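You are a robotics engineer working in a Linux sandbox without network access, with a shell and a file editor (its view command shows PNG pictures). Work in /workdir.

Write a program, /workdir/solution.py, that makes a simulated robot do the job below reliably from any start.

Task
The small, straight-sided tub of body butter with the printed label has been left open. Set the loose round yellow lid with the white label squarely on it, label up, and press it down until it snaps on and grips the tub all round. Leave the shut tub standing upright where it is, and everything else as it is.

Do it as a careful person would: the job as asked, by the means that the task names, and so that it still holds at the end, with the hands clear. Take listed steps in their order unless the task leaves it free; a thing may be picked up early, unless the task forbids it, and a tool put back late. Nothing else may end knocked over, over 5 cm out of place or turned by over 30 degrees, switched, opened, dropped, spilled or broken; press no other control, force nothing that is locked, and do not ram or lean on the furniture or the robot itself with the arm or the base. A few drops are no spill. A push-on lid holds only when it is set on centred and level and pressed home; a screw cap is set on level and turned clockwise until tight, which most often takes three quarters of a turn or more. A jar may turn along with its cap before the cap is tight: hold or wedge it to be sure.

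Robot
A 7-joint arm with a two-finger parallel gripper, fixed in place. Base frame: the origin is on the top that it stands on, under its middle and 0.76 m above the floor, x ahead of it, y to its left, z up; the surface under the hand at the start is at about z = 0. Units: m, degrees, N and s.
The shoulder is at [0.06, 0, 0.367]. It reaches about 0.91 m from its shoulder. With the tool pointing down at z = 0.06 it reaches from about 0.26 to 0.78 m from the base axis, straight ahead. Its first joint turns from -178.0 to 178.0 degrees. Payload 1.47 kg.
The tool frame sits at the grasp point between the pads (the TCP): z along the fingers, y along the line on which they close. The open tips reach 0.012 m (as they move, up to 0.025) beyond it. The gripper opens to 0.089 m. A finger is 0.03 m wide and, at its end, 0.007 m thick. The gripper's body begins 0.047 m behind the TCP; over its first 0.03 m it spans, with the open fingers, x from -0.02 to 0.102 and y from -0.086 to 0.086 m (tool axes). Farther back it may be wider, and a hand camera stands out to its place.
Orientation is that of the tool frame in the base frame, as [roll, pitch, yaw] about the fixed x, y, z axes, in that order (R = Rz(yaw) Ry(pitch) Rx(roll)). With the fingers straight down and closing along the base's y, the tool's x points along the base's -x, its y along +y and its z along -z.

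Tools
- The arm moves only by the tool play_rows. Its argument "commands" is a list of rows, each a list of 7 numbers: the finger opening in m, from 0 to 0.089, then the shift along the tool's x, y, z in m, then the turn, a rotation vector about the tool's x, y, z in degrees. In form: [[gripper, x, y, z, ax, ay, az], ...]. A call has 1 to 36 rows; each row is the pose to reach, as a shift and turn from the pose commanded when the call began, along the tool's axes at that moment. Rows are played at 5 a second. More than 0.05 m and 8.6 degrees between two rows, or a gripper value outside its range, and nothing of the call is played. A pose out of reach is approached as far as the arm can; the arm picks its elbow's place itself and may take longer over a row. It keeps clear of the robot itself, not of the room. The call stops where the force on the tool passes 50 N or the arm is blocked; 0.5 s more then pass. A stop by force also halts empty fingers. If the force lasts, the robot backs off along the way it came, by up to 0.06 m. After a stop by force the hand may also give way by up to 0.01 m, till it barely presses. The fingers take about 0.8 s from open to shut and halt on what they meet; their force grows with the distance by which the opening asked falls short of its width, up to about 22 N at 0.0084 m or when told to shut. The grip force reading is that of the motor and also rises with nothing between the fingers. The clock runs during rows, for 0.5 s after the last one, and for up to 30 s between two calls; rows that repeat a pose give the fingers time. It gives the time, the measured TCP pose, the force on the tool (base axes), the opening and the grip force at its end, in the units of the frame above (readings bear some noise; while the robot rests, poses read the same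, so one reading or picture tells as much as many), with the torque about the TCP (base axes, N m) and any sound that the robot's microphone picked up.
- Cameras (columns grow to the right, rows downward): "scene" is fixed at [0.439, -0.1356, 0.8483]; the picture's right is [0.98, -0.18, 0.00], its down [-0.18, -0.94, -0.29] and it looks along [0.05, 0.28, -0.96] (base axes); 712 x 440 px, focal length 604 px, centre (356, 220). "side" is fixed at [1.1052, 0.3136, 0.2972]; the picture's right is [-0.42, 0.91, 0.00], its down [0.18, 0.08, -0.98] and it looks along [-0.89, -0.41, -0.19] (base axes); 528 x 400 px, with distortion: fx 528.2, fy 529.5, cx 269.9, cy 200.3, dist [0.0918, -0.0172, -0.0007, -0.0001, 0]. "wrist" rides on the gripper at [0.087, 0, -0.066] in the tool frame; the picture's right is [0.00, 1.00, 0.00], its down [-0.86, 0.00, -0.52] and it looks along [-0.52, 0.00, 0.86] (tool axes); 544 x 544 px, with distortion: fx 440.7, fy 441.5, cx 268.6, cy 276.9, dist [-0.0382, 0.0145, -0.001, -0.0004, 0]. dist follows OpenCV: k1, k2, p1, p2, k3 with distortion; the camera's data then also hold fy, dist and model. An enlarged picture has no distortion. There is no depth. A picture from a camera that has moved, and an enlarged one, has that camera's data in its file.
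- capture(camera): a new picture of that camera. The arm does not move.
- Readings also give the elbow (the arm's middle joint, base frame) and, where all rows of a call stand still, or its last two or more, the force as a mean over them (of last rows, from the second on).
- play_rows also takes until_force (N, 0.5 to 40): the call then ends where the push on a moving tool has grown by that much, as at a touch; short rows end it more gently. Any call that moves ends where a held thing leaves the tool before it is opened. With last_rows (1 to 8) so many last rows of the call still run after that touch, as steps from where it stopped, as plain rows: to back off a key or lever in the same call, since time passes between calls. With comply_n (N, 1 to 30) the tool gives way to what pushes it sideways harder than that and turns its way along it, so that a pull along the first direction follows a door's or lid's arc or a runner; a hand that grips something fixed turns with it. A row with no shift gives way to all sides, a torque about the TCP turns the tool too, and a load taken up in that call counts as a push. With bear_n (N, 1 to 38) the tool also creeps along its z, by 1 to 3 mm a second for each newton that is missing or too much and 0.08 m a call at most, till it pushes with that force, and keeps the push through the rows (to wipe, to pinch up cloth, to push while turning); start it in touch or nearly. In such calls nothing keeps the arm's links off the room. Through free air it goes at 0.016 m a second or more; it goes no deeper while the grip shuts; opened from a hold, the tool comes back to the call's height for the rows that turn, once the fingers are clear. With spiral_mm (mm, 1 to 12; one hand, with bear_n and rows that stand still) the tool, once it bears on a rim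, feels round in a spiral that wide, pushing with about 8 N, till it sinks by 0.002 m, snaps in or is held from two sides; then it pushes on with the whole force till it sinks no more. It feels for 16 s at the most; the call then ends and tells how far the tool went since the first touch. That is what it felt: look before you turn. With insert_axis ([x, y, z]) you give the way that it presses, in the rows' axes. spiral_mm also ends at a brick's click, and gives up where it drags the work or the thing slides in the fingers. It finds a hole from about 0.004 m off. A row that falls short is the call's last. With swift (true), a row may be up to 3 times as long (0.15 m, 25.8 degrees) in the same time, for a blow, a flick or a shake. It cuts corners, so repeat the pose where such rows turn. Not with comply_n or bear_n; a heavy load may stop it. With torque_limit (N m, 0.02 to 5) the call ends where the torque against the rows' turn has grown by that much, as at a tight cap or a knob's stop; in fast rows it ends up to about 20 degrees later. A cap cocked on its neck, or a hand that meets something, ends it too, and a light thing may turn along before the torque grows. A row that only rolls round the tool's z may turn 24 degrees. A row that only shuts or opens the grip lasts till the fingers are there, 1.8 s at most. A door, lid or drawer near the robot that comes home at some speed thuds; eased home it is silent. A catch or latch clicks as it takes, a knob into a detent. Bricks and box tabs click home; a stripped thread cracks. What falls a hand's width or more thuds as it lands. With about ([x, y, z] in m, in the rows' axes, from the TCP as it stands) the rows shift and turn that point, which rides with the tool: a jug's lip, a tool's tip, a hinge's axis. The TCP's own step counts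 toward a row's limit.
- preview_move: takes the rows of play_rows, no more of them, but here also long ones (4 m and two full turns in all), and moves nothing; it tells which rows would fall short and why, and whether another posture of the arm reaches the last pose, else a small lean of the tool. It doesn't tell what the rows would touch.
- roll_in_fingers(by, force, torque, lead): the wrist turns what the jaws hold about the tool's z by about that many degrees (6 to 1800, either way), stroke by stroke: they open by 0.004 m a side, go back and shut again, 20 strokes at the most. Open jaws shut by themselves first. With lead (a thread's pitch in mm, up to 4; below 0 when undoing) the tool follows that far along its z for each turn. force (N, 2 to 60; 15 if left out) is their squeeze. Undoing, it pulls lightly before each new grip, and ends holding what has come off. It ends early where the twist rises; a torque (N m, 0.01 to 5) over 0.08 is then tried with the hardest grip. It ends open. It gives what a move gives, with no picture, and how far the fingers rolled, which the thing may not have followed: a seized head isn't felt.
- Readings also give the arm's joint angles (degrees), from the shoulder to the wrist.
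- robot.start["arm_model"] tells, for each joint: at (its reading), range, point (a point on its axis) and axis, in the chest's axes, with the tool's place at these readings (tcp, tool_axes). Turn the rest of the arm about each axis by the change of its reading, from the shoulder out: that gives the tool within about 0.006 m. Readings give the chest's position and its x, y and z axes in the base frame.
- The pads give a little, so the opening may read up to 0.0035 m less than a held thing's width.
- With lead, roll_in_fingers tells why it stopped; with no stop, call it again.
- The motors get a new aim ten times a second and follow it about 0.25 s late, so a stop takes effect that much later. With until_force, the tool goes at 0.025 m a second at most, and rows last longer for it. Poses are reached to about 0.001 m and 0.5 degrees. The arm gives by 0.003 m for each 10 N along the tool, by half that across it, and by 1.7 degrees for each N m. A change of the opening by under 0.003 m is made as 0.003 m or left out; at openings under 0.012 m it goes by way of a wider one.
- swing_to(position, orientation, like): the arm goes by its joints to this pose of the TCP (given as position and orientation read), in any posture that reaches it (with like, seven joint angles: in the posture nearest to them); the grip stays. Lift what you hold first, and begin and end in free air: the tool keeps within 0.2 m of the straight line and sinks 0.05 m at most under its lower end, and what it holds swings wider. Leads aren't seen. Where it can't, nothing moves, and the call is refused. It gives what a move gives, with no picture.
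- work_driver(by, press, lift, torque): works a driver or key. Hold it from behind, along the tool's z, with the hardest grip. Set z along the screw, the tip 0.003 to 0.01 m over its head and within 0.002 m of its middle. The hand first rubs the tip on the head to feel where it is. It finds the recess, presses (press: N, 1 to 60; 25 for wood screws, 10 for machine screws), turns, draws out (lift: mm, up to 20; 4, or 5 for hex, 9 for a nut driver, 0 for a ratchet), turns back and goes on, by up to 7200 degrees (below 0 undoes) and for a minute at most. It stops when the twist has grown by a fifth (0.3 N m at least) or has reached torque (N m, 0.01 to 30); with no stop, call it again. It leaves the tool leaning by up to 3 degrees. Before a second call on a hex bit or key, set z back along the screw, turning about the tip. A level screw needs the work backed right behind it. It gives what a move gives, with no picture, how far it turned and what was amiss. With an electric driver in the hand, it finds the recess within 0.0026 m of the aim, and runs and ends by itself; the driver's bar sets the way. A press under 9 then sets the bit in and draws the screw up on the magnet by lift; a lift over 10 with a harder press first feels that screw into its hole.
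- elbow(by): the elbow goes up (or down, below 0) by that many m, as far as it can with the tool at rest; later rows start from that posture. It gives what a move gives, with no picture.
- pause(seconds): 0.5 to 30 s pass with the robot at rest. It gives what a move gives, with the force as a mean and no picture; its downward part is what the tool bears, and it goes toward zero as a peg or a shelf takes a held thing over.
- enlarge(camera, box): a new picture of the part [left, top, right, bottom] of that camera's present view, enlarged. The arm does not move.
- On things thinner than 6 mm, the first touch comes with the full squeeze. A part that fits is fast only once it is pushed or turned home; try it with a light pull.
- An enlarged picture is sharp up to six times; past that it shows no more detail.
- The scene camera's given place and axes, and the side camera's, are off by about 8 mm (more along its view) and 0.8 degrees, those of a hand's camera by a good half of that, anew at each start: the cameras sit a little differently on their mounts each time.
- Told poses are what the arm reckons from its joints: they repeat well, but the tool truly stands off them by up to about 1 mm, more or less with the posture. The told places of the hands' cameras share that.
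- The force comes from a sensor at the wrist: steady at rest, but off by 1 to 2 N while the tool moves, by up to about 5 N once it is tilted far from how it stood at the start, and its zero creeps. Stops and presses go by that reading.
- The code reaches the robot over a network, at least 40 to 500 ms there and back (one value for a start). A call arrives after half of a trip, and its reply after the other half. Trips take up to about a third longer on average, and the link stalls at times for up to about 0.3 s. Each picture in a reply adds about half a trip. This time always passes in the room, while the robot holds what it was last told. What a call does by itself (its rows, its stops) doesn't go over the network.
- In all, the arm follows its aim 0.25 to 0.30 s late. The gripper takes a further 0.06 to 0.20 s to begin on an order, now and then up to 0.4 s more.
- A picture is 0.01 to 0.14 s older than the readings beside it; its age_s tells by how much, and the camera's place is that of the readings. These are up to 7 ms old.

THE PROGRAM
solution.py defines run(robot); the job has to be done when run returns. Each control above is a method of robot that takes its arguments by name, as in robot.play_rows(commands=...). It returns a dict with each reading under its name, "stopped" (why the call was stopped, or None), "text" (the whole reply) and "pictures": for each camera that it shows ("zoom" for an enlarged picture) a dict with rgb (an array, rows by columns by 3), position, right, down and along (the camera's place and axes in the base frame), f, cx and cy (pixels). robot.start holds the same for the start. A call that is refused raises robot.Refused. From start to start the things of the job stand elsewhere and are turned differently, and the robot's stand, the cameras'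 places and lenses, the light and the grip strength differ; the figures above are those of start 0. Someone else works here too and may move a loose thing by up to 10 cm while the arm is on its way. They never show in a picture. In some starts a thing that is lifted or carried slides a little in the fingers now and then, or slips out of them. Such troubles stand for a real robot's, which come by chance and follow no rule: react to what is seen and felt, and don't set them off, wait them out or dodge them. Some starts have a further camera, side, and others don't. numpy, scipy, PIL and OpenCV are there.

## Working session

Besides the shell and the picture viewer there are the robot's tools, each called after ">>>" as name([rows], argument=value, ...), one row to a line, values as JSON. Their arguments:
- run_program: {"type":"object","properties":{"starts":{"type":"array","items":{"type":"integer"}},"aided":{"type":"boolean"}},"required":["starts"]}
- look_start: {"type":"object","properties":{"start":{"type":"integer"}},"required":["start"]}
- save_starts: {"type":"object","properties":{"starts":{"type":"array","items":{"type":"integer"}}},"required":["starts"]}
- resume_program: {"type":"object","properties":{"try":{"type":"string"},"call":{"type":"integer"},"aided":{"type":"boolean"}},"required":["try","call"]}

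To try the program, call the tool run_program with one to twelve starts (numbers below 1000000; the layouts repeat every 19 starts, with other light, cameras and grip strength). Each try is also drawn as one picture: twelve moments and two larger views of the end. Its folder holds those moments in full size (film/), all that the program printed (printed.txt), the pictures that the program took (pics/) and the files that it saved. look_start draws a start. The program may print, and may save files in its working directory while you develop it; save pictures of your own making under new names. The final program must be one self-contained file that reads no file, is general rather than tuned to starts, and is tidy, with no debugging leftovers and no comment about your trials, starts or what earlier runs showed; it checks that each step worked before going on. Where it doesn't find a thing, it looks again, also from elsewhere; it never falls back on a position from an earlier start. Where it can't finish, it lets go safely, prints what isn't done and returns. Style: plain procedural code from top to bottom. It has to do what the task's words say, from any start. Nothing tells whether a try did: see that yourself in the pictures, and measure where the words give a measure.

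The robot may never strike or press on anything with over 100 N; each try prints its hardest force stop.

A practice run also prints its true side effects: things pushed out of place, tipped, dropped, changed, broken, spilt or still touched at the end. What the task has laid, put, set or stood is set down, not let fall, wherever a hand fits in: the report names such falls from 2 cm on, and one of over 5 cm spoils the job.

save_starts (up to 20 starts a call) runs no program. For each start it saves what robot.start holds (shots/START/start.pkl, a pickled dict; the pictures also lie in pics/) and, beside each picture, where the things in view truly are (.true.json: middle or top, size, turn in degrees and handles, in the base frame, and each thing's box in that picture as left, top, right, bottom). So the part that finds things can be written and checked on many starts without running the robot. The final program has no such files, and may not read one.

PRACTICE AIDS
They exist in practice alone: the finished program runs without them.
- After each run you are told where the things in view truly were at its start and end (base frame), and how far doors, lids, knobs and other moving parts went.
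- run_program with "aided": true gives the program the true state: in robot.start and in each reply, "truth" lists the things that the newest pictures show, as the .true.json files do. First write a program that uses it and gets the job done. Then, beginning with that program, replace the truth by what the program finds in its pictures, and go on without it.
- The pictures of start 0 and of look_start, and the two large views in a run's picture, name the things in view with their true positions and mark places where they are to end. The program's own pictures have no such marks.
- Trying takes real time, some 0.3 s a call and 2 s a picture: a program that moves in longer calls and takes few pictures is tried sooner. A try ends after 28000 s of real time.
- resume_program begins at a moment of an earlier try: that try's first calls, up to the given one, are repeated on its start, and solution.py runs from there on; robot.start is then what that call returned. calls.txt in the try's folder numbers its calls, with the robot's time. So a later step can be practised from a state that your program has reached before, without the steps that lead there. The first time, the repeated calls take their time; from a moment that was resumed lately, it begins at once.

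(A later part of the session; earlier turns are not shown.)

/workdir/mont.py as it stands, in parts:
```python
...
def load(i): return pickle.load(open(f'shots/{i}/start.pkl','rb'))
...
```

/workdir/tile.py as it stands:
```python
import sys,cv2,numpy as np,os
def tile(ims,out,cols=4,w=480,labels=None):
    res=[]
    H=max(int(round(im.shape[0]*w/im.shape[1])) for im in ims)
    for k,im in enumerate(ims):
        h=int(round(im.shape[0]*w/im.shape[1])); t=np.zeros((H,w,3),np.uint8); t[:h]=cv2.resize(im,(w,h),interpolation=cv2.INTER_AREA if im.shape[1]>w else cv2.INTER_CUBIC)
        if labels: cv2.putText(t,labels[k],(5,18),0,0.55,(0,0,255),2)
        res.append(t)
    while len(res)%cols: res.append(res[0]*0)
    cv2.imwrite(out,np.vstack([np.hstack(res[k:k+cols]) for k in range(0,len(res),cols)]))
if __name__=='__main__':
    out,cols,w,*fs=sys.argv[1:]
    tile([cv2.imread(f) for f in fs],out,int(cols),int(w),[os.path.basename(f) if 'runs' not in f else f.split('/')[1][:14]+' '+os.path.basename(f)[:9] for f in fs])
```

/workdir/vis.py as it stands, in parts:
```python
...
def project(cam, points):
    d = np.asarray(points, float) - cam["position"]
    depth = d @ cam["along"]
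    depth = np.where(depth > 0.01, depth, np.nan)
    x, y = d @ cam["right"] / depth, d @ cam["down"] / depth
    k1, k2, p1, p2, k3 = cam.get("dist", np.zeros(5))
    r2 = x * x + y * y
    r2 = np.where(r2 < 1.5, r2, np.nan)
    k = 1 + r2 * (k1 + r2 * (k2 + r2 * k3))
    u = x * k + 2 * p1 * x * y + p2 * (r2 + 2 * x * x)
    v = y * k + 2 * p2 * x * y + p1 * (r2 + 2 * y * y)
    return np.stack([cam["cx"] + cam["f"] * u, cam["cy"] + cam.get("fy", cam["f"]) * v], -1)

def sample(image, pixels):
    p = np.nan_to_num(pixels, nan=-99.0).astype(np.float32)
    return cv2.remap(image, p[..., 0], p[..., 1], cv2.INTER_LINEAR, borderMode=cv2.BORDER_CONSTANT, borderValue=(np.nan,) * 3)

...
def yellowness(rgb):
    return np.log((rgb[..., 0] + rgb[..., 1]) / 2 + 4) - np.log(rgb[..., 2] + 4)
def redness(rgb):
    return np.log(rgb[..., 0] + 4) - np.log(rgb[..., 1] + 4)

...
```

```bash
cd /workdir; d=$(ls -d runs/* | tail -1); echo $d; cat $d/printed.txt | sed -e "s/stopped in row.*asked; /STOP/" -e "s/'//g" -e 's/^-- \[[^]]*\]//' -e 's/, 0.025\], 0, \[0.0, 0.049\])//' | cut -c1-230
```

```text
runs/009_start1
 0.089 {} 56.4 [0.6125, 0.0687, 0.0642] [179.9, 0.0, 6.4] [0.3, 0.2, -0.1] 0.0887 [(bod, [0.614, 0.069, (lid, [0.614, 0.069, 0.049], 0, [0.045, 0.054])]
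   look c taken [(bod, [0.614, 0.069, (lid, [0.614, 0.069, 0.049], 0, [0.045, 0.054])]
 0.089 {} 58.0 [0.6139, 0.0686, 0.0995] [179.9, 0.0, 6.4] [-0.1, 0.4, -0.1] 0.0887 [(bod, [0.614, 0.069, (lid, [0.614, 0.069, 0.049], 0, [0.045, 0.054])]
 0.089 {} 59.0 [0.614, 0.0689, 0.0643] [179.9, 0.0, 6.4] [0.0, 0.0, -0.2] 0.0887 [(bod, [0.614, 0.069, (lid, [0.614, 0.069, 0.049], 0, [0.045, 0.054])]
 0.06 {} 60.4 [0.6134, 0.0687, 0.0636] [179.9, 0.1, 6.4] [0.1, 0.2, 0.5] 0.0715 [(bod, [0.614, 0.069, (lid, [0.614, 0.069, 0.049], 0, [0.045, 0.054])]
 0.06 {} 61.5 [0.6134, 0.0686, 0.0667] [179.9, 0.1, 6.4] [0.3, 0.1, -0.3] 0.0715 [(bod, [0.614, 0.069, (lid, [0.614, 0.069, 0.052], 0, [0.048, 0.057])]
   PULL mean [0.22, 0.15, -0.28] None [(bod, [0.614, 0.069, (lid, [0.614, 0.069, 0.052], 0, [0.048, 0.057])]
 0.06 {} 64.3 [0.6135, 0.0688, 0.0638] [179.9, 0.1, 6.4] [-0.1, -0.1, 0.7] 0.0715 [(bod, [0.614, 0.069, (lid, [0.614, 0.069, 0.049], 0, [0.045, 0.054])]
 0.089 {} 65.7 [0.6137, 0.0689, 0.0637] [179.9, 0.1, 6.4] [0.2, 0.0, -0.1] 0.0887 [(bod, [0.614, 0.069, (lid, [0.614, 0.069, 0.049], 0, [0.045, 0.054])]
 0.089 {} 66.8 [0.6135, 0.0687, 0.0995] [179.9, 0.0, 6.4] [0.0, 0.4, -0.4] 0.0887 [(bod, [0.614, 0.069, (lid, [0.614, 0.069, 0.049], 0, [0.045, 0.054])]
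   look c taken [(bod, [0.614, 0.069, (lid, [0.614, 0.069, 0.049], 0, [0.045, 0.054])]
 0.0 {} 68.8 [0.6137, 0.0947, 0.0994] [-180.0, 0.1, 6.4] [0.1, 0.3, 0.0] 0.0 [(bod, [0.614, 0.069, (lid, [0.614, 0.069, 0.049], 0, [0.045, 0.054])]
 0.0 {until_force: 3} 70.8 [0.6142, 0.0949, 0.0788] [-180.0, 0.1, 6.4] [0.2, 0.3, 1.4] 0.0 STOP [(bod, [0.615, 0.069, (lid, [0.615, 0.069, 0.049], 0, [0.045, 0.054])]
 0.0 {} 71.8 [0.6145, 0.0951, 0.0785] [-180.0, 0.0, 6.4] [0.7, 0.6, 3.5] 0.0 [(bod, [0.615, 0.069, (lid, [0.615, 0.069, 0.049], 1, [0.044, 0.055])]
 0.0 {} 72.9 [0.6145, 0.0954, 0.0776] [-180.0, 0.0, 6.5] [-0.1, 0.8, 4.7] 0.0 [(bod, [0.615, 0.069, (lid, [0.615, 0.069, 0.049], 3, [0.043, 0.056])]
 0.0 {} 73.9 [0.6147, 0.0955, 0.0774] [-180.0, 0.0, 6.4] [-2.2, -0.1, 8.7] 0.0 [(bod, [0.615, 0.069, (lid, [0.615, 0.069, 0.049], 3, [0.043, 0.056])]
 0.0 {} 74.9 [0.6152, 0.0958, 0.0772] [179.9, 0.0, 6.4] [-3.7, -0.4, 12.5] 0.0 [(bod, [0.615, 0.069, 0.025], 0, [0.0, 0.05]), (lid, [0.616, 0.07, 0.049], 4, [0.043, 0.056])]
 0.0 {} 76.0 [0.6156, 0.0959, 0.0771] [179.9, 0.0, 6.4] [-4.4, -0.4, 15.7] 0.0 [(bod, [0.616, 0.069, 0.025], 0, [0.0, 0.05]), (lid, [0.616, 0.07, 0.049], 4, [0.042, 0.057])]
 0.0 {} 77.0 [0.6163, 0.0959, 0.0769] [179.9, 0.0, 6.4] [-5.3, -0.6, 17.7] 0.0 [(bod, [0.616, 0.069, 0.025], 1, [0.0, 0.05]), (lid, [0.617, 0.07, 0.05], 4, [0.042, 0.057])]
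 0.0 {} 78.0 [0.6167, 0.0959, 0.0769] [179.9, -0.1, 6.4] [-5.6, -0.6, 20.6] 0.0 [(bod, [0.617, 0.069, 0.025], 1, [0.0, 0.05]), (lid, [0.617, 0.07, 0.05], 4, [0.042, 0.057])]
 0.0 {} 79.2 [0.6136, 0.0944, 0.0974] [-180.0, 0.1, 6.4] [0.1, 0.6, -0.3] 0.0 [(bod, [0.616, 0.069, (lid, [0.615, 0.069, 0.049], 0, [0.045, 0.054])]
   look c taken [(bod, [0.616, 0.069, (lid, [0.615, 0.069, 0.049], 0, [0.045, 0.054])]
 0.089 {} 81.1 [0.6155, 0.0687, 0.0999] [179.9, 0.1, 6.4] [0.3, 0.4, -0.2] 0.0887 [(bod, [0.616, 0.069, (lid, [0.615, 0.069, 0.049], 0, [0.045, 0.054])]
 0.089 {} 82.2 [0.6163, 0.0694, 0.0644] [-180.0, 0.1, 6.4] [0.3, 0.3, -0.1] 0.0887 [(bod, [0.616, 0.069, (lid, [0.615, 0.069, 0.049], 0, [0.045, 0.054])]
 0.06 {} 84.0 [0.6154, 0.0691, 0.064] [-180.0, 0.1, 6.4] [-0.1, 0.1, 0.1] 0.0715 [(bod, [0.616, 0.069, (lid, [0.616, 0.069, 0.049], 0, [0.045, 0.054])]
 0.06 {} 85.1 [0.6152, 0.069, 0.0665] [-180.0, 0.1, 6.4] [0.2, 0.4, -0.4] 0.0715 [(bod, [0.616, 0.069, (lid, [0.615, 0.069, 0.052], 0, [0.047, 0.057])]
   PULL mean [0.22, 0.45, -0.35] None [(bod, [0.616, 0.069, (lid, [0.616, 0.069, 0.052], 0, [0.048, 0.057])]
 0.06 {} 87.8 [0.6158, 0.0692, 0.0638] [-180.0, 0.1, 6.4] [0.0, 0.7, 1.2] 0.0715 [(bod, [0.616, 0.069, (lid, [0.616, 0.069, 0.049], 0, [0.045, 0.054])]
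 0.089 {} 89.0 [0.6153, 0.069, 0.063] [-180.0, 0.1, 6.4] [0.0, 0.5, -0.1] 0.0885 [(bod, [0.616, 0.069, (lid, [0.616, 0.069, 0.049], 0, [0.045, 0.054])]
 0.089 {} 90.0 [0.6152, 0.0692, 0.0995] [-180.0, 0.0, 6.4] [-0.1, 0.6, -0.1] 0.0885 [(bod, [0.616, 0.069, (lid, [0.616, 0.069, 0.049], 0, [0.045, 0.054])]
   look c taken [(bod, [0.616, 0.069, (lid, [0.616, 0.069, 0.049], 0, [0.045, 0.054])]
 0.0 {} 92.2 [0.6155, 0.0691, 0.0993] [-180.0, 0.1, 6.4] [-0.1, 0.7, 0.0] 0.0 [(bod, [0.616, 0.069, (lid, [0.616, 0.069, 0.049], 0, [0.045, 0.054])]
 0.0 {until_force: 3} 94.3 [0.6156, 0.0692, 0.079] [-180.0, 0.0, 6.4] [0.6, 0.3, 1.1] 0.0 STOP [(bod, [0.616, 0.069, (lid, [0.616, 0.069, 0.049], 0, [0.045, 0.054])]
 0.0 {} 95.3 [0.6159, 0.0693, 0.0788] [-180.0, 0.0, 6.4] [-0.6, 0.0, 4.0] 0.0 [(bod, [0.616, 0.069, (lid, [0.616, 0.069, 0.049], 0, [0.045, 0.054])]
 0.0 {} 96.3 [0.6161, 0.0693, 0.0787] [-180.0, 0.0, 6.4] [-1.2, 0.2, 7.3] 0.0 [(bod, [0.616, 0.069, (lid, [0.616, 0.069, 0.049], 0, [0.045, 0.054])]
 0.0 {} 97.3 [0.6167, 0.0695, 0.0786] [-180.0, -0.1, 6.4] [-2.7, -0.2, 11.3] 0.0 [(bod, [0.617, 0.069, (lid, [0.617, 0.069, 0.049], 0, [0.044, 0.054])]
 0.0 {} 98.3 [0.6172, 0.0693, 0.0776] [179.9, 0.0, 6.4] [-4.4, -0.6, 14.3] 0.0 snap [(bod, [0.617, 0.069, (lid, [0.617, 0.069, 0.048], 0, [0.043, 0.053])]
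 0.0 {} 99.3 [0.6174, 0.0693, 0.0775] [-180.0, -0.1, 6.4] [-4.9, -0.4, 17.2] 0.0 [(bod, [0.618, 0.069, (lid, [0.618, 0.069, 0.048], 0, [0.043, 0.053])]
 0.0 {} 100.3 [0.618, 0.0695, 0.0774] [179.9, -0.1, 6.4] [-6.2, -0.7, 21.0] 0.0 [(bod, [0.618, 0.069, (lid, [0.618, 0.069, 0.048], 0, [0.043, 0.053])]
 0.0 {} 101.4 [0.6195, 0.0696, 0.0774] [179.9, -0.4, 6.4] [-4.3, -0.5, 22.0] 0.0 [(bod, [0.62, 0.07, (lid, [0.62, 0.07, 0.048], 0, [0.043, 0.053])]
 0.0 {} 102.6 [0.6157, 0.0689, 0.0982] [180.0, 0.1, 6.4] [-0.3, 0.4, 0.2] 0.0 [(bod, [0.615, 0.069, (lid, [0.615, 0.069, 0.048], 0, [0.044, 0.053])]
   look c taken [(bod, [0.615, 0.069, (lid, [0.615, 0.069, 0.048], 0, [0.044, 0.053])]
 0.089 {} 104.6 [0.6152, 0.0684, 0.0999] [179.9, 0.0, 6.4] [0.0, 0.3, -0.1] 0.0887 [(bod, [0.615, 0.069, (lid, [0.615, 0.069, 0.048], 0, [0.044, 0.053])]
 0.089 {} 105.8 [0.6148, 0.0692, 0.0641] [179.9, 0.1, 6.4] [0.1, -0.1, -0.1] 0.0887 [(bod, [0.615, 0.069, (lid, [0.615, 0.069, 0.048], 0, [0.044, 0.053])]
 0.06 {} 107.2 [0.6148, 0.0689, 0.0644] [179.8, 0.1, 6.3] [0.0, 0.0, 0.3] 0.0715 [(bod, [0.615, 0.069, (lid, [0.615, 0.069, 0.048], 0, [0.044, 0.053])]
 0.06 {} 108.3 [0.6141, 0.069, 0.0655] [179.9, 0.1, 6.4] [0.5, 0.2, -1.9] 0.0715 [(bod, [0.615, 0.069, 0.026], 0, [0.001, 0.05]), (lid, [0.615, 0.069, 0.049], 0, [0.045, 0.054])]
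   PULL mean [0.42, 0.22, -1.9] None [(bod, [0.615, 0.069, 0.026], 0, [0.002, 0.051]), (lid, [0.615, 0.069, 0.05], 0, [0.045, 0.055])]
 0.06 {} 111.1 [0.615, 0.0688, 0.0644] [179.8, 0.1, 6.4] [-0.3, 0.3, 2.1] 0.0715 [(bod, [0.615, 0.069, (lid, [0.615, 0.069, 0.048], 0, [0.044, 0.053])]
 0.089 {} 112.5 [0.6151, 0.069, 0.0636] [179.8, 0.0, 6.3] [0.1, 0.0, -0.1] 0.0885 [(bod, [0.615, 0.069, (lid, [0.615, 0.069, 0.048], 0, [0.044, 0.053])]
 0.089 {} 113.5 [0.6144, 0.0683, 0.0992] [179.8, 0.0, 6.4] [0.4, 0.3, 0.1] 0.0885 [(bod, [0.615, 0.069, (lid, [0.615, 0.069, 0.048], 0, [0.044, 0.053])]
```

```bash
cd /workdir; python3 - <<'E'
import pickle,cv2,numpy as np
from tile import tile
ims=[]
for s in (1,15):
    L=pickle.load(open(f'runs/006_start{s}/log.pkl','rb'))
    g=lambda k: L[k]['pictures']['wrist']['rgb'][...,::-1]
    ims+= [g(12)[120:330,160:370], g(14)[150:390,150:390], g(12)[240:544,110:414]]
tile([np.ascontiguousarray(i) for i in ims],'pics/t.png',3,630)
E
```

```text
(no output)
```

View /workdir/pics/t.png

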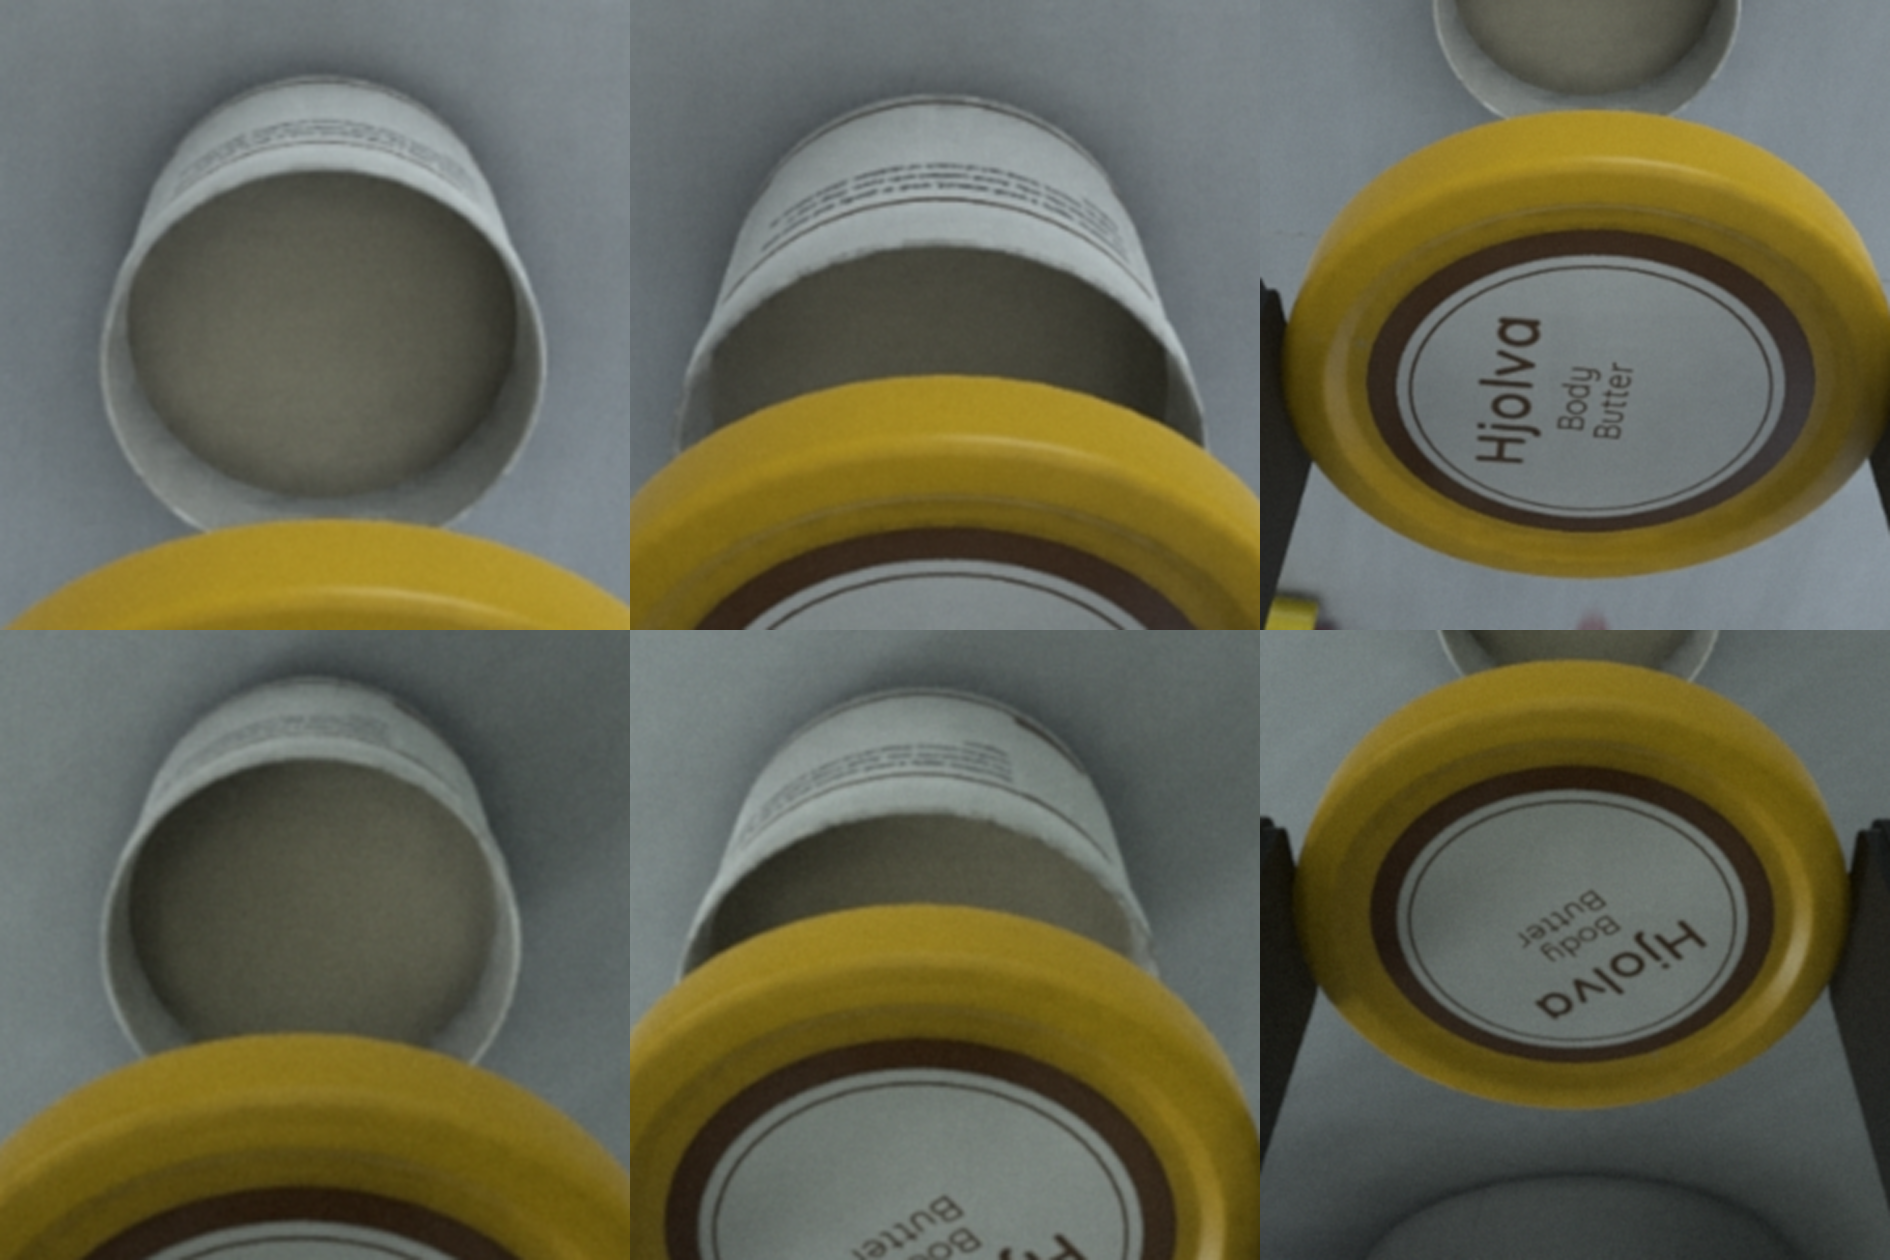

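```bash
cd /workdir; cat > fit.py <<'E'
from vis import *
from scipy.optimize import least_squares
from scipy.ndimage import gaussian_filter1d
from scipy.spatial.transform import Rotation
UP=np.array([0,0,1.0])
BAND=(0.0220,0.0250)
ANG=np.linspace(0,2*np.pi,120,endpoint=False)
def rays(cam,px):
    K=np.array([[cam['f'],0,cam['cx']],[0,cam.get('fy',cam['f']),cam['cy']],[0,0,1]])
    xy=cv2.undistortPoints(np.asarray(px,float).reshape(-1,1,2),K,np.asarray(cam.get('dist',np.zeros(5)))).reshape(-1,2)
    return xy[:,:1]*cam['right']+xy[:,1:]*cam['down']+cam['along']
def spokes(normal):
    a=np.cross([0,1,0],normal); a/=np.linalg.norm(a)
    return np.outer(np.cos(ANG),a)+np.outer(np.sin(ANG),np.cross(normal,a))
def edge_points(cam,image,centre,normal,radius,reach,sign):
    """sign +1: brighter outward"""
    t=np.linspace(-reach,reach,41)
    px=project(cam,centre+spokes(normal)[:,None]*(radius+t)[:,None])
    prof=sample(image,px)
    slope=np.nan_to_num(sign*gaussian_filter1d(prof,1.5,axis=1,order=1,mode='nearest'))
    k=slope[:,1:-1].argmax(1)+1; n=np.arange(len(k))
    a,b,c=slope[n,k-1],slope[n,k],slope[n,k+1]
    ok=(b>a)&(b>c)&(b>0)
    frac=0.5*(a-c)/np.minimum(a-2*b+c,-1e-9)
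    pts=px[n,k]+frac[:,None]*(px[n,k+1]-px[n,k-1])/2
    return pts,ok&np.isfinite(pts).all(1),b
def radial(cam,d,centre,normal):
    p=cam['position']+d*((centre-cam['position'])@normal/(d@normal))[:,None]
    return np.linalg.norm(p-centre,axis=1)
def lid_pose(cam,band=BAND):
    rgb=cv2.GaussianBlur(cam['rgb'].astype(np.float32),(0,0),0.8)
    y=yellowness(rgb)
    mask=((y>0.7)&(redness(rgb)<0.42)&(redness(rgb)>-0.05)).astype(np.uint8)
    cs,h=cv2.findContours(cv2.morphologyEx(mask,cv2.MORPH_CLOSE,np.ones((3,3))),cv2.RETR_CCOMP,cv2.CHAIN_APPROX_NONE)
    holes=[c for c,k in zip(cs,h[0]) if k[3]>=0 and cv2.contourArea(c)>1000]
    if not holes: return None
    d=rays(cam,max(holes,key=cv2.contourArea)[:,0])
    p=d[:,:2]/-d[:,2:]
    sol=np.linalg.lstsq(np.c_[2*p,np.ones(len(p))],(p**2).sum(1),rcond=None)[0]
    depth=band[1]/np.sqrt(sol[2]+sol[:2]@sol[:2])
    x=np.r_[cam['position']+depth*np.r_[sol[:2],-1],0,0]
    nrm=lambda x: np.r_[x[3:],1]/np.linalg.norm(np.r_[x[3:],1])
    g=np.ascontiguousarray(rgb[...,1])
    for reach in (0.003,0.0015,0.001):
        D=[];Rr=[]
        for r,s in zip(band,(-1,1)):
            pts,ok,b=edge_points(cam,g,x[:3],nrm(x),r,reach,s)
            D.append(rays(cam,pts[ok]));Rr.append(np.full(ok.sum(),r))
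        D=np.vstack(D);Rr=np.concatenate(Rr)
        f=least_squares(lambda x:(radial(cam,D,x[:3],nrm(x))-Rr)*1000,x,loss='cauchy',f_scale=0.2,x_scale=[.001]*3+[.02]*2)
        x=f.x
    return x[:3],nrm(x),f.fun,Rr
E
cat > t2.py <<'E'
from fit import *; import pickle
np.set_printoptions(precision=4,suppress=True,linewidth=200)
for s in (1,15):
    L=pickle.load(open(f'runs/006_start{s}/log.pkl','rb'))
    for k,r in enumerate(L):
        if r['tag']=='tub': continue
        c=r['pictures']['wrist']; o=lid_pose(c)
        if o is None: print(k,None); continue
        p,n,res,Rr=o
        t=[t['centre'] for t in r['truth'] if t['name']=='lid'][0]
        print(s,k,r['tag'],p,p-t,np.degrees(n[:2]),'h %.4f'%(c['position'][2]-p[2]),len(res),[('%.3f %.3f'%(np.median(res[Rr==b]),np.std(res[Rr==b]))) for b in BAND])
E
python3 t2.py
```

```text
1 0 lid [ 0.5515 -0.03    0.0205] [0.0015 0.     0.0155] [-0.646  -0.0362] h 0.2458 240 ['-0.059 0.113', '0.063 0.128']
1 6 lid [ 0.5511 -0.0292  0.0193] [0.0011 0.0008 0.0143] [ 0.3333 -0.2532] h 0.1870 240 ['-0.092 0.085', '0.084 0.094']
1 7 lid [ 0.5511 -0.0295  0.0185] [0.0011 0.0005 0.0135] [ 0.1758 -0.3371] h 0.1382 240 ['-0.144 0.075', '0.124 0.092']
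1 8 lid [ 0.5514 -0.0298  0.018 ] [0.0014 0.0002 0.013 ] [ 0.2489 -0.251 ] h 0.0985 240 ['-0.188 0.069', '0.123 0.062']
1 9 lid [ 0.5517 -0.0298  0.0177] [0.0017 0.0002 0.0127] [ 0.2494 -0.304 ] h 0.0688 240 ['-0.221 0.065', '0.117 0.058']
1 10 held [ 0.5519 -0.0304  0.0177] [0.0019 0.0006 0.0127] [ 0.183  -0.3067] h 0.0687 240 ['-0.231 0.061', '0.121 0.055']
1 11 held [ 0.5519 -0.0296  0.158 ] [0.0019 0.0004 0.013 ] [ 0.1069 -0.2793] h 0.0687 240 ['-0.231 0.063', '0.121 0.058']
1 12 over [0.6152 0.0691 0.1573] [0.0012 0.0001 0.0133] [ 0.2035 -0.3014] h 0.0688 240 ['-0.223 0.063', '0.121 0.058']
1 13 over [0.6149 0.0694 0.1272] [0.0019 0.0004 0.0132] [ 0.172  -0.3114] h 0.0688 240 ['-0.223 0.061', '0.122 0.058']
1 14 over [0.6147 0.0689 0.0975] [ 0.0017 -0.0001  0.0135] [ 0.1935 -0.3216] h 0.0688 240 ['-0.216 0.065', '0.117 0.052']
1 15 over [0.615  0.0698 0.0778] [0.002  0.0008 0.0128] [ 0.178 -0.324] h 0.0688 240 ['-0.223 0.062', '0.116 0.054']
1 16 touch [0.6152 0.0692 0.0623] [0.0022 0.0002 0.0133] [ 0.1719 -0.3082] h 0.0688 240 ['-0.218 0.068', '0.125 0.059']
1 17 pressed [0.6167 0.0695 0.0623] [0.0017 0.0005 0.0133] [ 0.0906 -0.28  ] h 0.0690 240 ['-0.217 0.065', '0.120 0.050']
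1 18 shut [0.615  0.0697 0.0629] [0.001  0.0007 0.0139] [ 0.0775 -0.2788] h 0.1035 240 ['-0.172 0.062', '0.122 0.063']
1 19 shut [0.6148 0.0697 0.0633] [0.0008 0.0007 0.0143] [ 0.2239 -0.2614] h 0.1431 240 ['-0.149 0.087', '0.101 0.086']
15 0 lid [0.2309 0.1649 0.0071] [-0.0021  0.0019  0.0021] [0.1826 0.4193] h 0.2596 240 ['0.025 0.140', '-0.024 0.171']
15 6 lid [0.2354 0.165  0.006 ] [0.0024 0.002  0.001 ] [0.5218 0.0167] h 0.2016 240 ['-0.037 0.111', '0.020 0.117']
15 7 lid [0.2355 0.1651 0.0051] [0.0025 0.0021 0.0001] [ 0.6698 -0.014 ] h 0.1528 240 ['-0.105 0.085', '0.087 0.091']
15 8 lid [0.2358 0.1647 0.0047] [ 0.0028  0.0017 -0.0003] [0.4573 0.0553] h 0.1134 240 ['-0.131 0.072', '0.105 0.068']
15 9 lid [0.2362 0.1648 0.0042] [ 0.0032  0.0018 -0.0008] [ 0.4115 -0.0108] h 0.0827 240 ['-0.154 0.071', '0.112 0.065']
15 10 held [0.2362 0.1653 0.0041] [ 0.0032  0.0023 -0.0009] [0.4194 0.0391] h 0.0828 240 ['-0.147 0.073', '0.119 0.071']
15 11 held [0.2367 0.1647 0.1445] [ 0.0027  0.0017 -0.0005] [0.3265 0.0256] h 0.0828 240 ['-0.160 0.061', '0.113 0.058']
15 12 over [0.3994 0.045  0.1439] [ 0.0034  0.002  -0.0001] [0.4093 0.0522] h 0.0828 240 ['-0.159 0.062', '0.117 0.058']
15 13 over [0.4    0.0442 0.114 ] [ 0.003   0.0022 -0.001 ] [0.3987 0.0068] h 0.0829 240 ['-0.164 0.061', '0.123 0.059']
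15 14 over [0.3995 0.0443 0.0845] [ 0.0025  0.0023 -0.0005] [0.3737 0.0247] h 0.0828 240 ['-0.160 0.061', '0.115 0.056']
15 15 over [0.3994 0.0443 0.064 ] [ 0.0024  0.0023 -0.001 ] [0.3654 0.0101] h 0.0828 240 ['-0.168 0.059', '0.120 0.061']
15 16 touch [0.3999 0.0446 0.0525] [ 0.0029  0.0026 -0.0005] [ 5.6433 -0.1016] h 0.0828 240 ['-0.169 0.052', '0.114 0.052']
15 17 pressed [0.4001 0.0446 0.0489] [ 0.0031  0.0026 -0.0011] [ 1.1291 -0.0142] h 0.0830 240 ['-0.163 0.062', '0.114 0.060']
15 18 shut [0.399  0.0445 0.0494] [0.002  0.0025 0.0004] [ 0.4582 -0.0783] h 0.1180 240 ['-0.136 0.073', '0.103 0.078']
15 19 shut [0.3987 0.0445 0.0499] [0.0017 0.0025 0.0009] [0.4448 0.0622] h 0.1579 240 ['-0.084 0.090', '0.080 0.094']
```

```bash
cd /workdir; cat >> fit.py <<'E'

def axes(cam): return np.stack([cam['right'],cam['down'],cam['along']],1)
def corrected(cam,fix):
    C=axes(cam); C2=C@Rotation.from_rotvec(fix[3:]).as_matrix()
    return dict(cam,position=cam['position']+C@fix[:3],right=C2[:,0],down=C2[:,1],along=C2[:,2])
def calibrate(views,label_z):
    def res(x):
        out=[x[:3]/0.008,x[3:6]/0.01]
        for cam,p,n in views:
            c2=corrected(cam,x[:6]); M=axes(c2)@axes(cam).T
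            out+=[(c2['position']+M@(p-cam['position'])-[x[6],x[7],label_z])/0.0003,(M@n)[:2]/0.003]
        return np.concatenate(out)
    f=least_squares(res,np.r_[np.zeros(6),views[-1][1][:2]],x_scale=0.001)
    return f.x,f.fun
def rim_points(cam,centre,radius,reach):
    rgb=cv2.GaussianBlur(cam['rgb'].astype(np.float32),(0,0),0.8)
    g=np.log(rgb[...,2]+10)
    hidden=cv2.dilate((yellowness(rgb)>0.55).astype(np.uint8),np.ones((7,7)))>0
    g[hidden]=np.nan
    return edge_points(cam,g,centre,UP,radius,reach,1)
E
cat > t3.py <<'E'
from fit import *; import pickle,fit
np.set_printoptions(precision=4,suppress=True,linewidth=200)
from tile import tile
ims=[]
for s in (1,15):
    L=pickle.load(open(f'runs/006_start{s}/log.pkl','rb'))
    for sc in (1.0,1.008,1.012,1.016,1.02):
        band=(0.02185*sc,0.0251*sc)
        views=[(r['pictures']['wrist'],*lid_pose(r['pictures']['wrist'],band)[:2]) for r in L if r['tag']=='lid']
        x,f=calibrate(views,0.007); print(s,sc,x,(f**2).sum())
    band=(0.02185*1.013,0.0251*1.013)
    views=[(r['pictures']['wrist'],*lid_pose(r['pictures']['wrist'],band)[:2]) for r in L if r['tag']=='lid']
    x,f=calibrate(views,0.007); print(f[6:].reshape(-1,5))
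    tub=np.array([t['centre'] for t in L[0]['truth'] if t['name']=='body butter'][0])
    for k,r in enumerate(L):
        if r['tag'] not in('tub','over'): continue
        c=corrected(r['pictures']['wrist'],x[:6])
        ctr=np.r_[tub[:2],0.049]; R0=0.031
        for reach in (0.003,0.0015):
            pts,ok,b=rim_points(c,ctr,R0,reach)
            near=spokes(UP)@(c['position']-ctr)/np.linalg.norm((c['position']-ctr)[:2])
            ok&=b>0.2*b.max()
            D=rays(c,pts[ok])
            g=least_squares(lambda v:(radial(c,D,np.r_[v,0.049],UP)-R0)*1000,ctr[:2],loss='cauchy',f_scale=0.2,x_scale=0.001)
            ctr[:2]=g.x
        g2=least_squares(lambda v:(radial(c,D,np.r_[v[:2],0.049],UP)-v[2])*1000,[*ctr[:2],R0],loss='cauchy',f_scale=0.2,x_scale=0.001)
        print(k,r['tag'],'camz %.3f'%c['position'][2],(ctr[:2]-tub[:2])*1000,ok.sum(),np.median(np.abs(g.fun)).round(3),'| free r',(g2.x-[*tub[:2],0])*1000,np.median(np.abs(g2.fun)).round(3))
        im=cv2.resize(c['rgb'][...,::-1],None,fx=3,fy=3,interpolation=cv2.INTER_CUBIC)
        for p in pts[ok]: cv2.circle(im,tuple(((p+0.5)*3-0.5).round().astype(int).tolist()),2,(0,0,255),-1)
        u,v=(project(c,ctr)*3).astype(int); ims.append(cv2.copyMakeBorder(im,400,400,400,400,0)[v:v+800,u:u+800])
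tile(ims,'pics/t.png',6,320)
E
python3 t3.py
```

```text
1 1.0 [-0.0006 -0.005   0.0104  0.0039  0.0048  0.0029  0.5507 -0.0298] 62.70834366493518
1 1.008 [-0.0005 -0.0049  0.0091  0.0042  0.0046  0.0028  0.5507 -0.0299] 22.22016916557052
1 1.012 [-0.0007 -0.005   0.0085  0.0032  0.0056  0.0036  0.5506 -0.0298] 18.58141828047294
1 1.016 [-0.0005 -0.0048  0.0078  0.0042  0.0049  0.003   0.5506 -0.0299] 3.548796528641276
1 1.02 [-0.0007 -0.0049  0.0072  0.0031  0.0054  0.0034  0.5506 -0.0298] 10.177811786827684
[[-0.0032  0.0008  1.8505  0.072   0.664 ]
 [ 0.0667  0.1318  0.0887  0.6621  0.0904]
 [-0.3151 -0.0284 -0.349  -0.5768 -0.3469]
 [-0.1899 -0.262  -0.8501  0.3901  0.0393]
 [ 0.4415  0.1579 -0.6945  0.2495  0.1097]]
1 tub camz 0.257 [0.2123 0.6743] 87 0.26 | free r [ 0.7902  0.2586 30.3996] 0.081
2 tub camz 0.197 [0.3753 0.5209] 85 0.206 | free r [ 0.7908  0.0893 30.503 ] 0.072
3 tub camz 0.157 [0.2813 0.329 ] 84 0.172 | free r [ 0.6313 -0.0688 30.5689] 0.069
4 tub camz 0.197 [0.3733 0.4185] 80 0.213 | free r [ 1.002   0.1472 30.4338] 0.049
5 tub camz 0.157 [0.8501 0.5041] 67 0.112 | free r [ 1.5129  0.2347 30.4021] 0.071
12 over camz 0.216 [0.4734 0.4867] 74 0.202 | free r [ 1.0725  0.1986 30.4493] 0.059
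13 over camz 0.186 [0.5548 0.3866] 62 0.134 | free r [ 1.2089  0.2131 30.4411] 0.055
14 over camz 0.157 [0.7775 0.2135] 54 0.075 | free r [ 1.4212  0.2345 30.4603] 0.073
15 over camz 0.137 [1.1626 0.2111] 32 0.114 | free r [ 1.2311  0.3302 30.9117] 0.102
15 1.0 [0.0013 0.0048 0.0003 0.0082 0.0021 0.0008 0.2328 0.1629] 77.15997005120346
15 1.008 [ 0.0015  0.0049 -0.0012  0.0087  0.0019  0.0007  0.233   0.1628] 16.29410591993292
15 1.012 [ 0.0016  0.0046 -0.0018  0.007   0.0018  0.0004  0.233   0.1627] 18.9946139982218
15 1.016 [ 0.0016  0.0049 -0.0027  0.0088  0.0021  0.0009  0.2331  0.1627] 10.880299923693928
15 1.02 [ 0.0016  0.0046 -0.0035  0.0072  0.0027  0.0013  0.2332  0.1626] 10.49685018884921
[[-0.0124  0.0024  1.3851 -1.1986 -0.6602]
 [ 0.516   0.3484  0.7153 -0.6486 -0.9862]
 [-0.2457  0.7019 -0.3815  0.8179 -0.0091]
 [-0.5087 -0.7389 -0.6866  0.8029  0.1757]
 [ 0.2508 -0.3138 -1.0521  0.0505  0.387 ]]
1 tub camz 0.271 [-0.6454 -0.1435] 56 0.131 | free r [-0.6271  0.9359 30.0638] 0.076
2 tub camz 0.211 [-0.687  0.163] 48 0.122 | free r [-0.5937  1.0627 30.2109] 0.053
3 tub camz 0.171 [-0.5571  0.3549] 52 0.075 | free r [-0.5241  0.9997 30.4469] 0.043
4 tub camz 0.211 [-0.3999  0.026 ] 80 0.242 | free r [ 0.132   0.6239 30.364 ] 0.086
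5 tub camz 0.171 [-0.4327  0.3886] 74 0.162 | free r [ 0.0935  0.8165 30.449 ] 0.075
12 over camz 0.231 [-0.3868  0.2686] 68 0.13 | free r [ 0.1883  0.7961 30.3756] 0.099
13 over camz 0.201 [-0.5265  0.3423] 66 0.123 | free r [ 0.0029  0.6433 30.4865] 0.105
14 over camz 0.171 [-0.321   0.5329] 43 0.073 | free r [ 0.0145  0.6246 30.6873] 0.071
15 over camz 0.151 [1.0329 2.4116] 29 0.396 | free r [ 1.2314  1.6313 30.5934] 0.145
```

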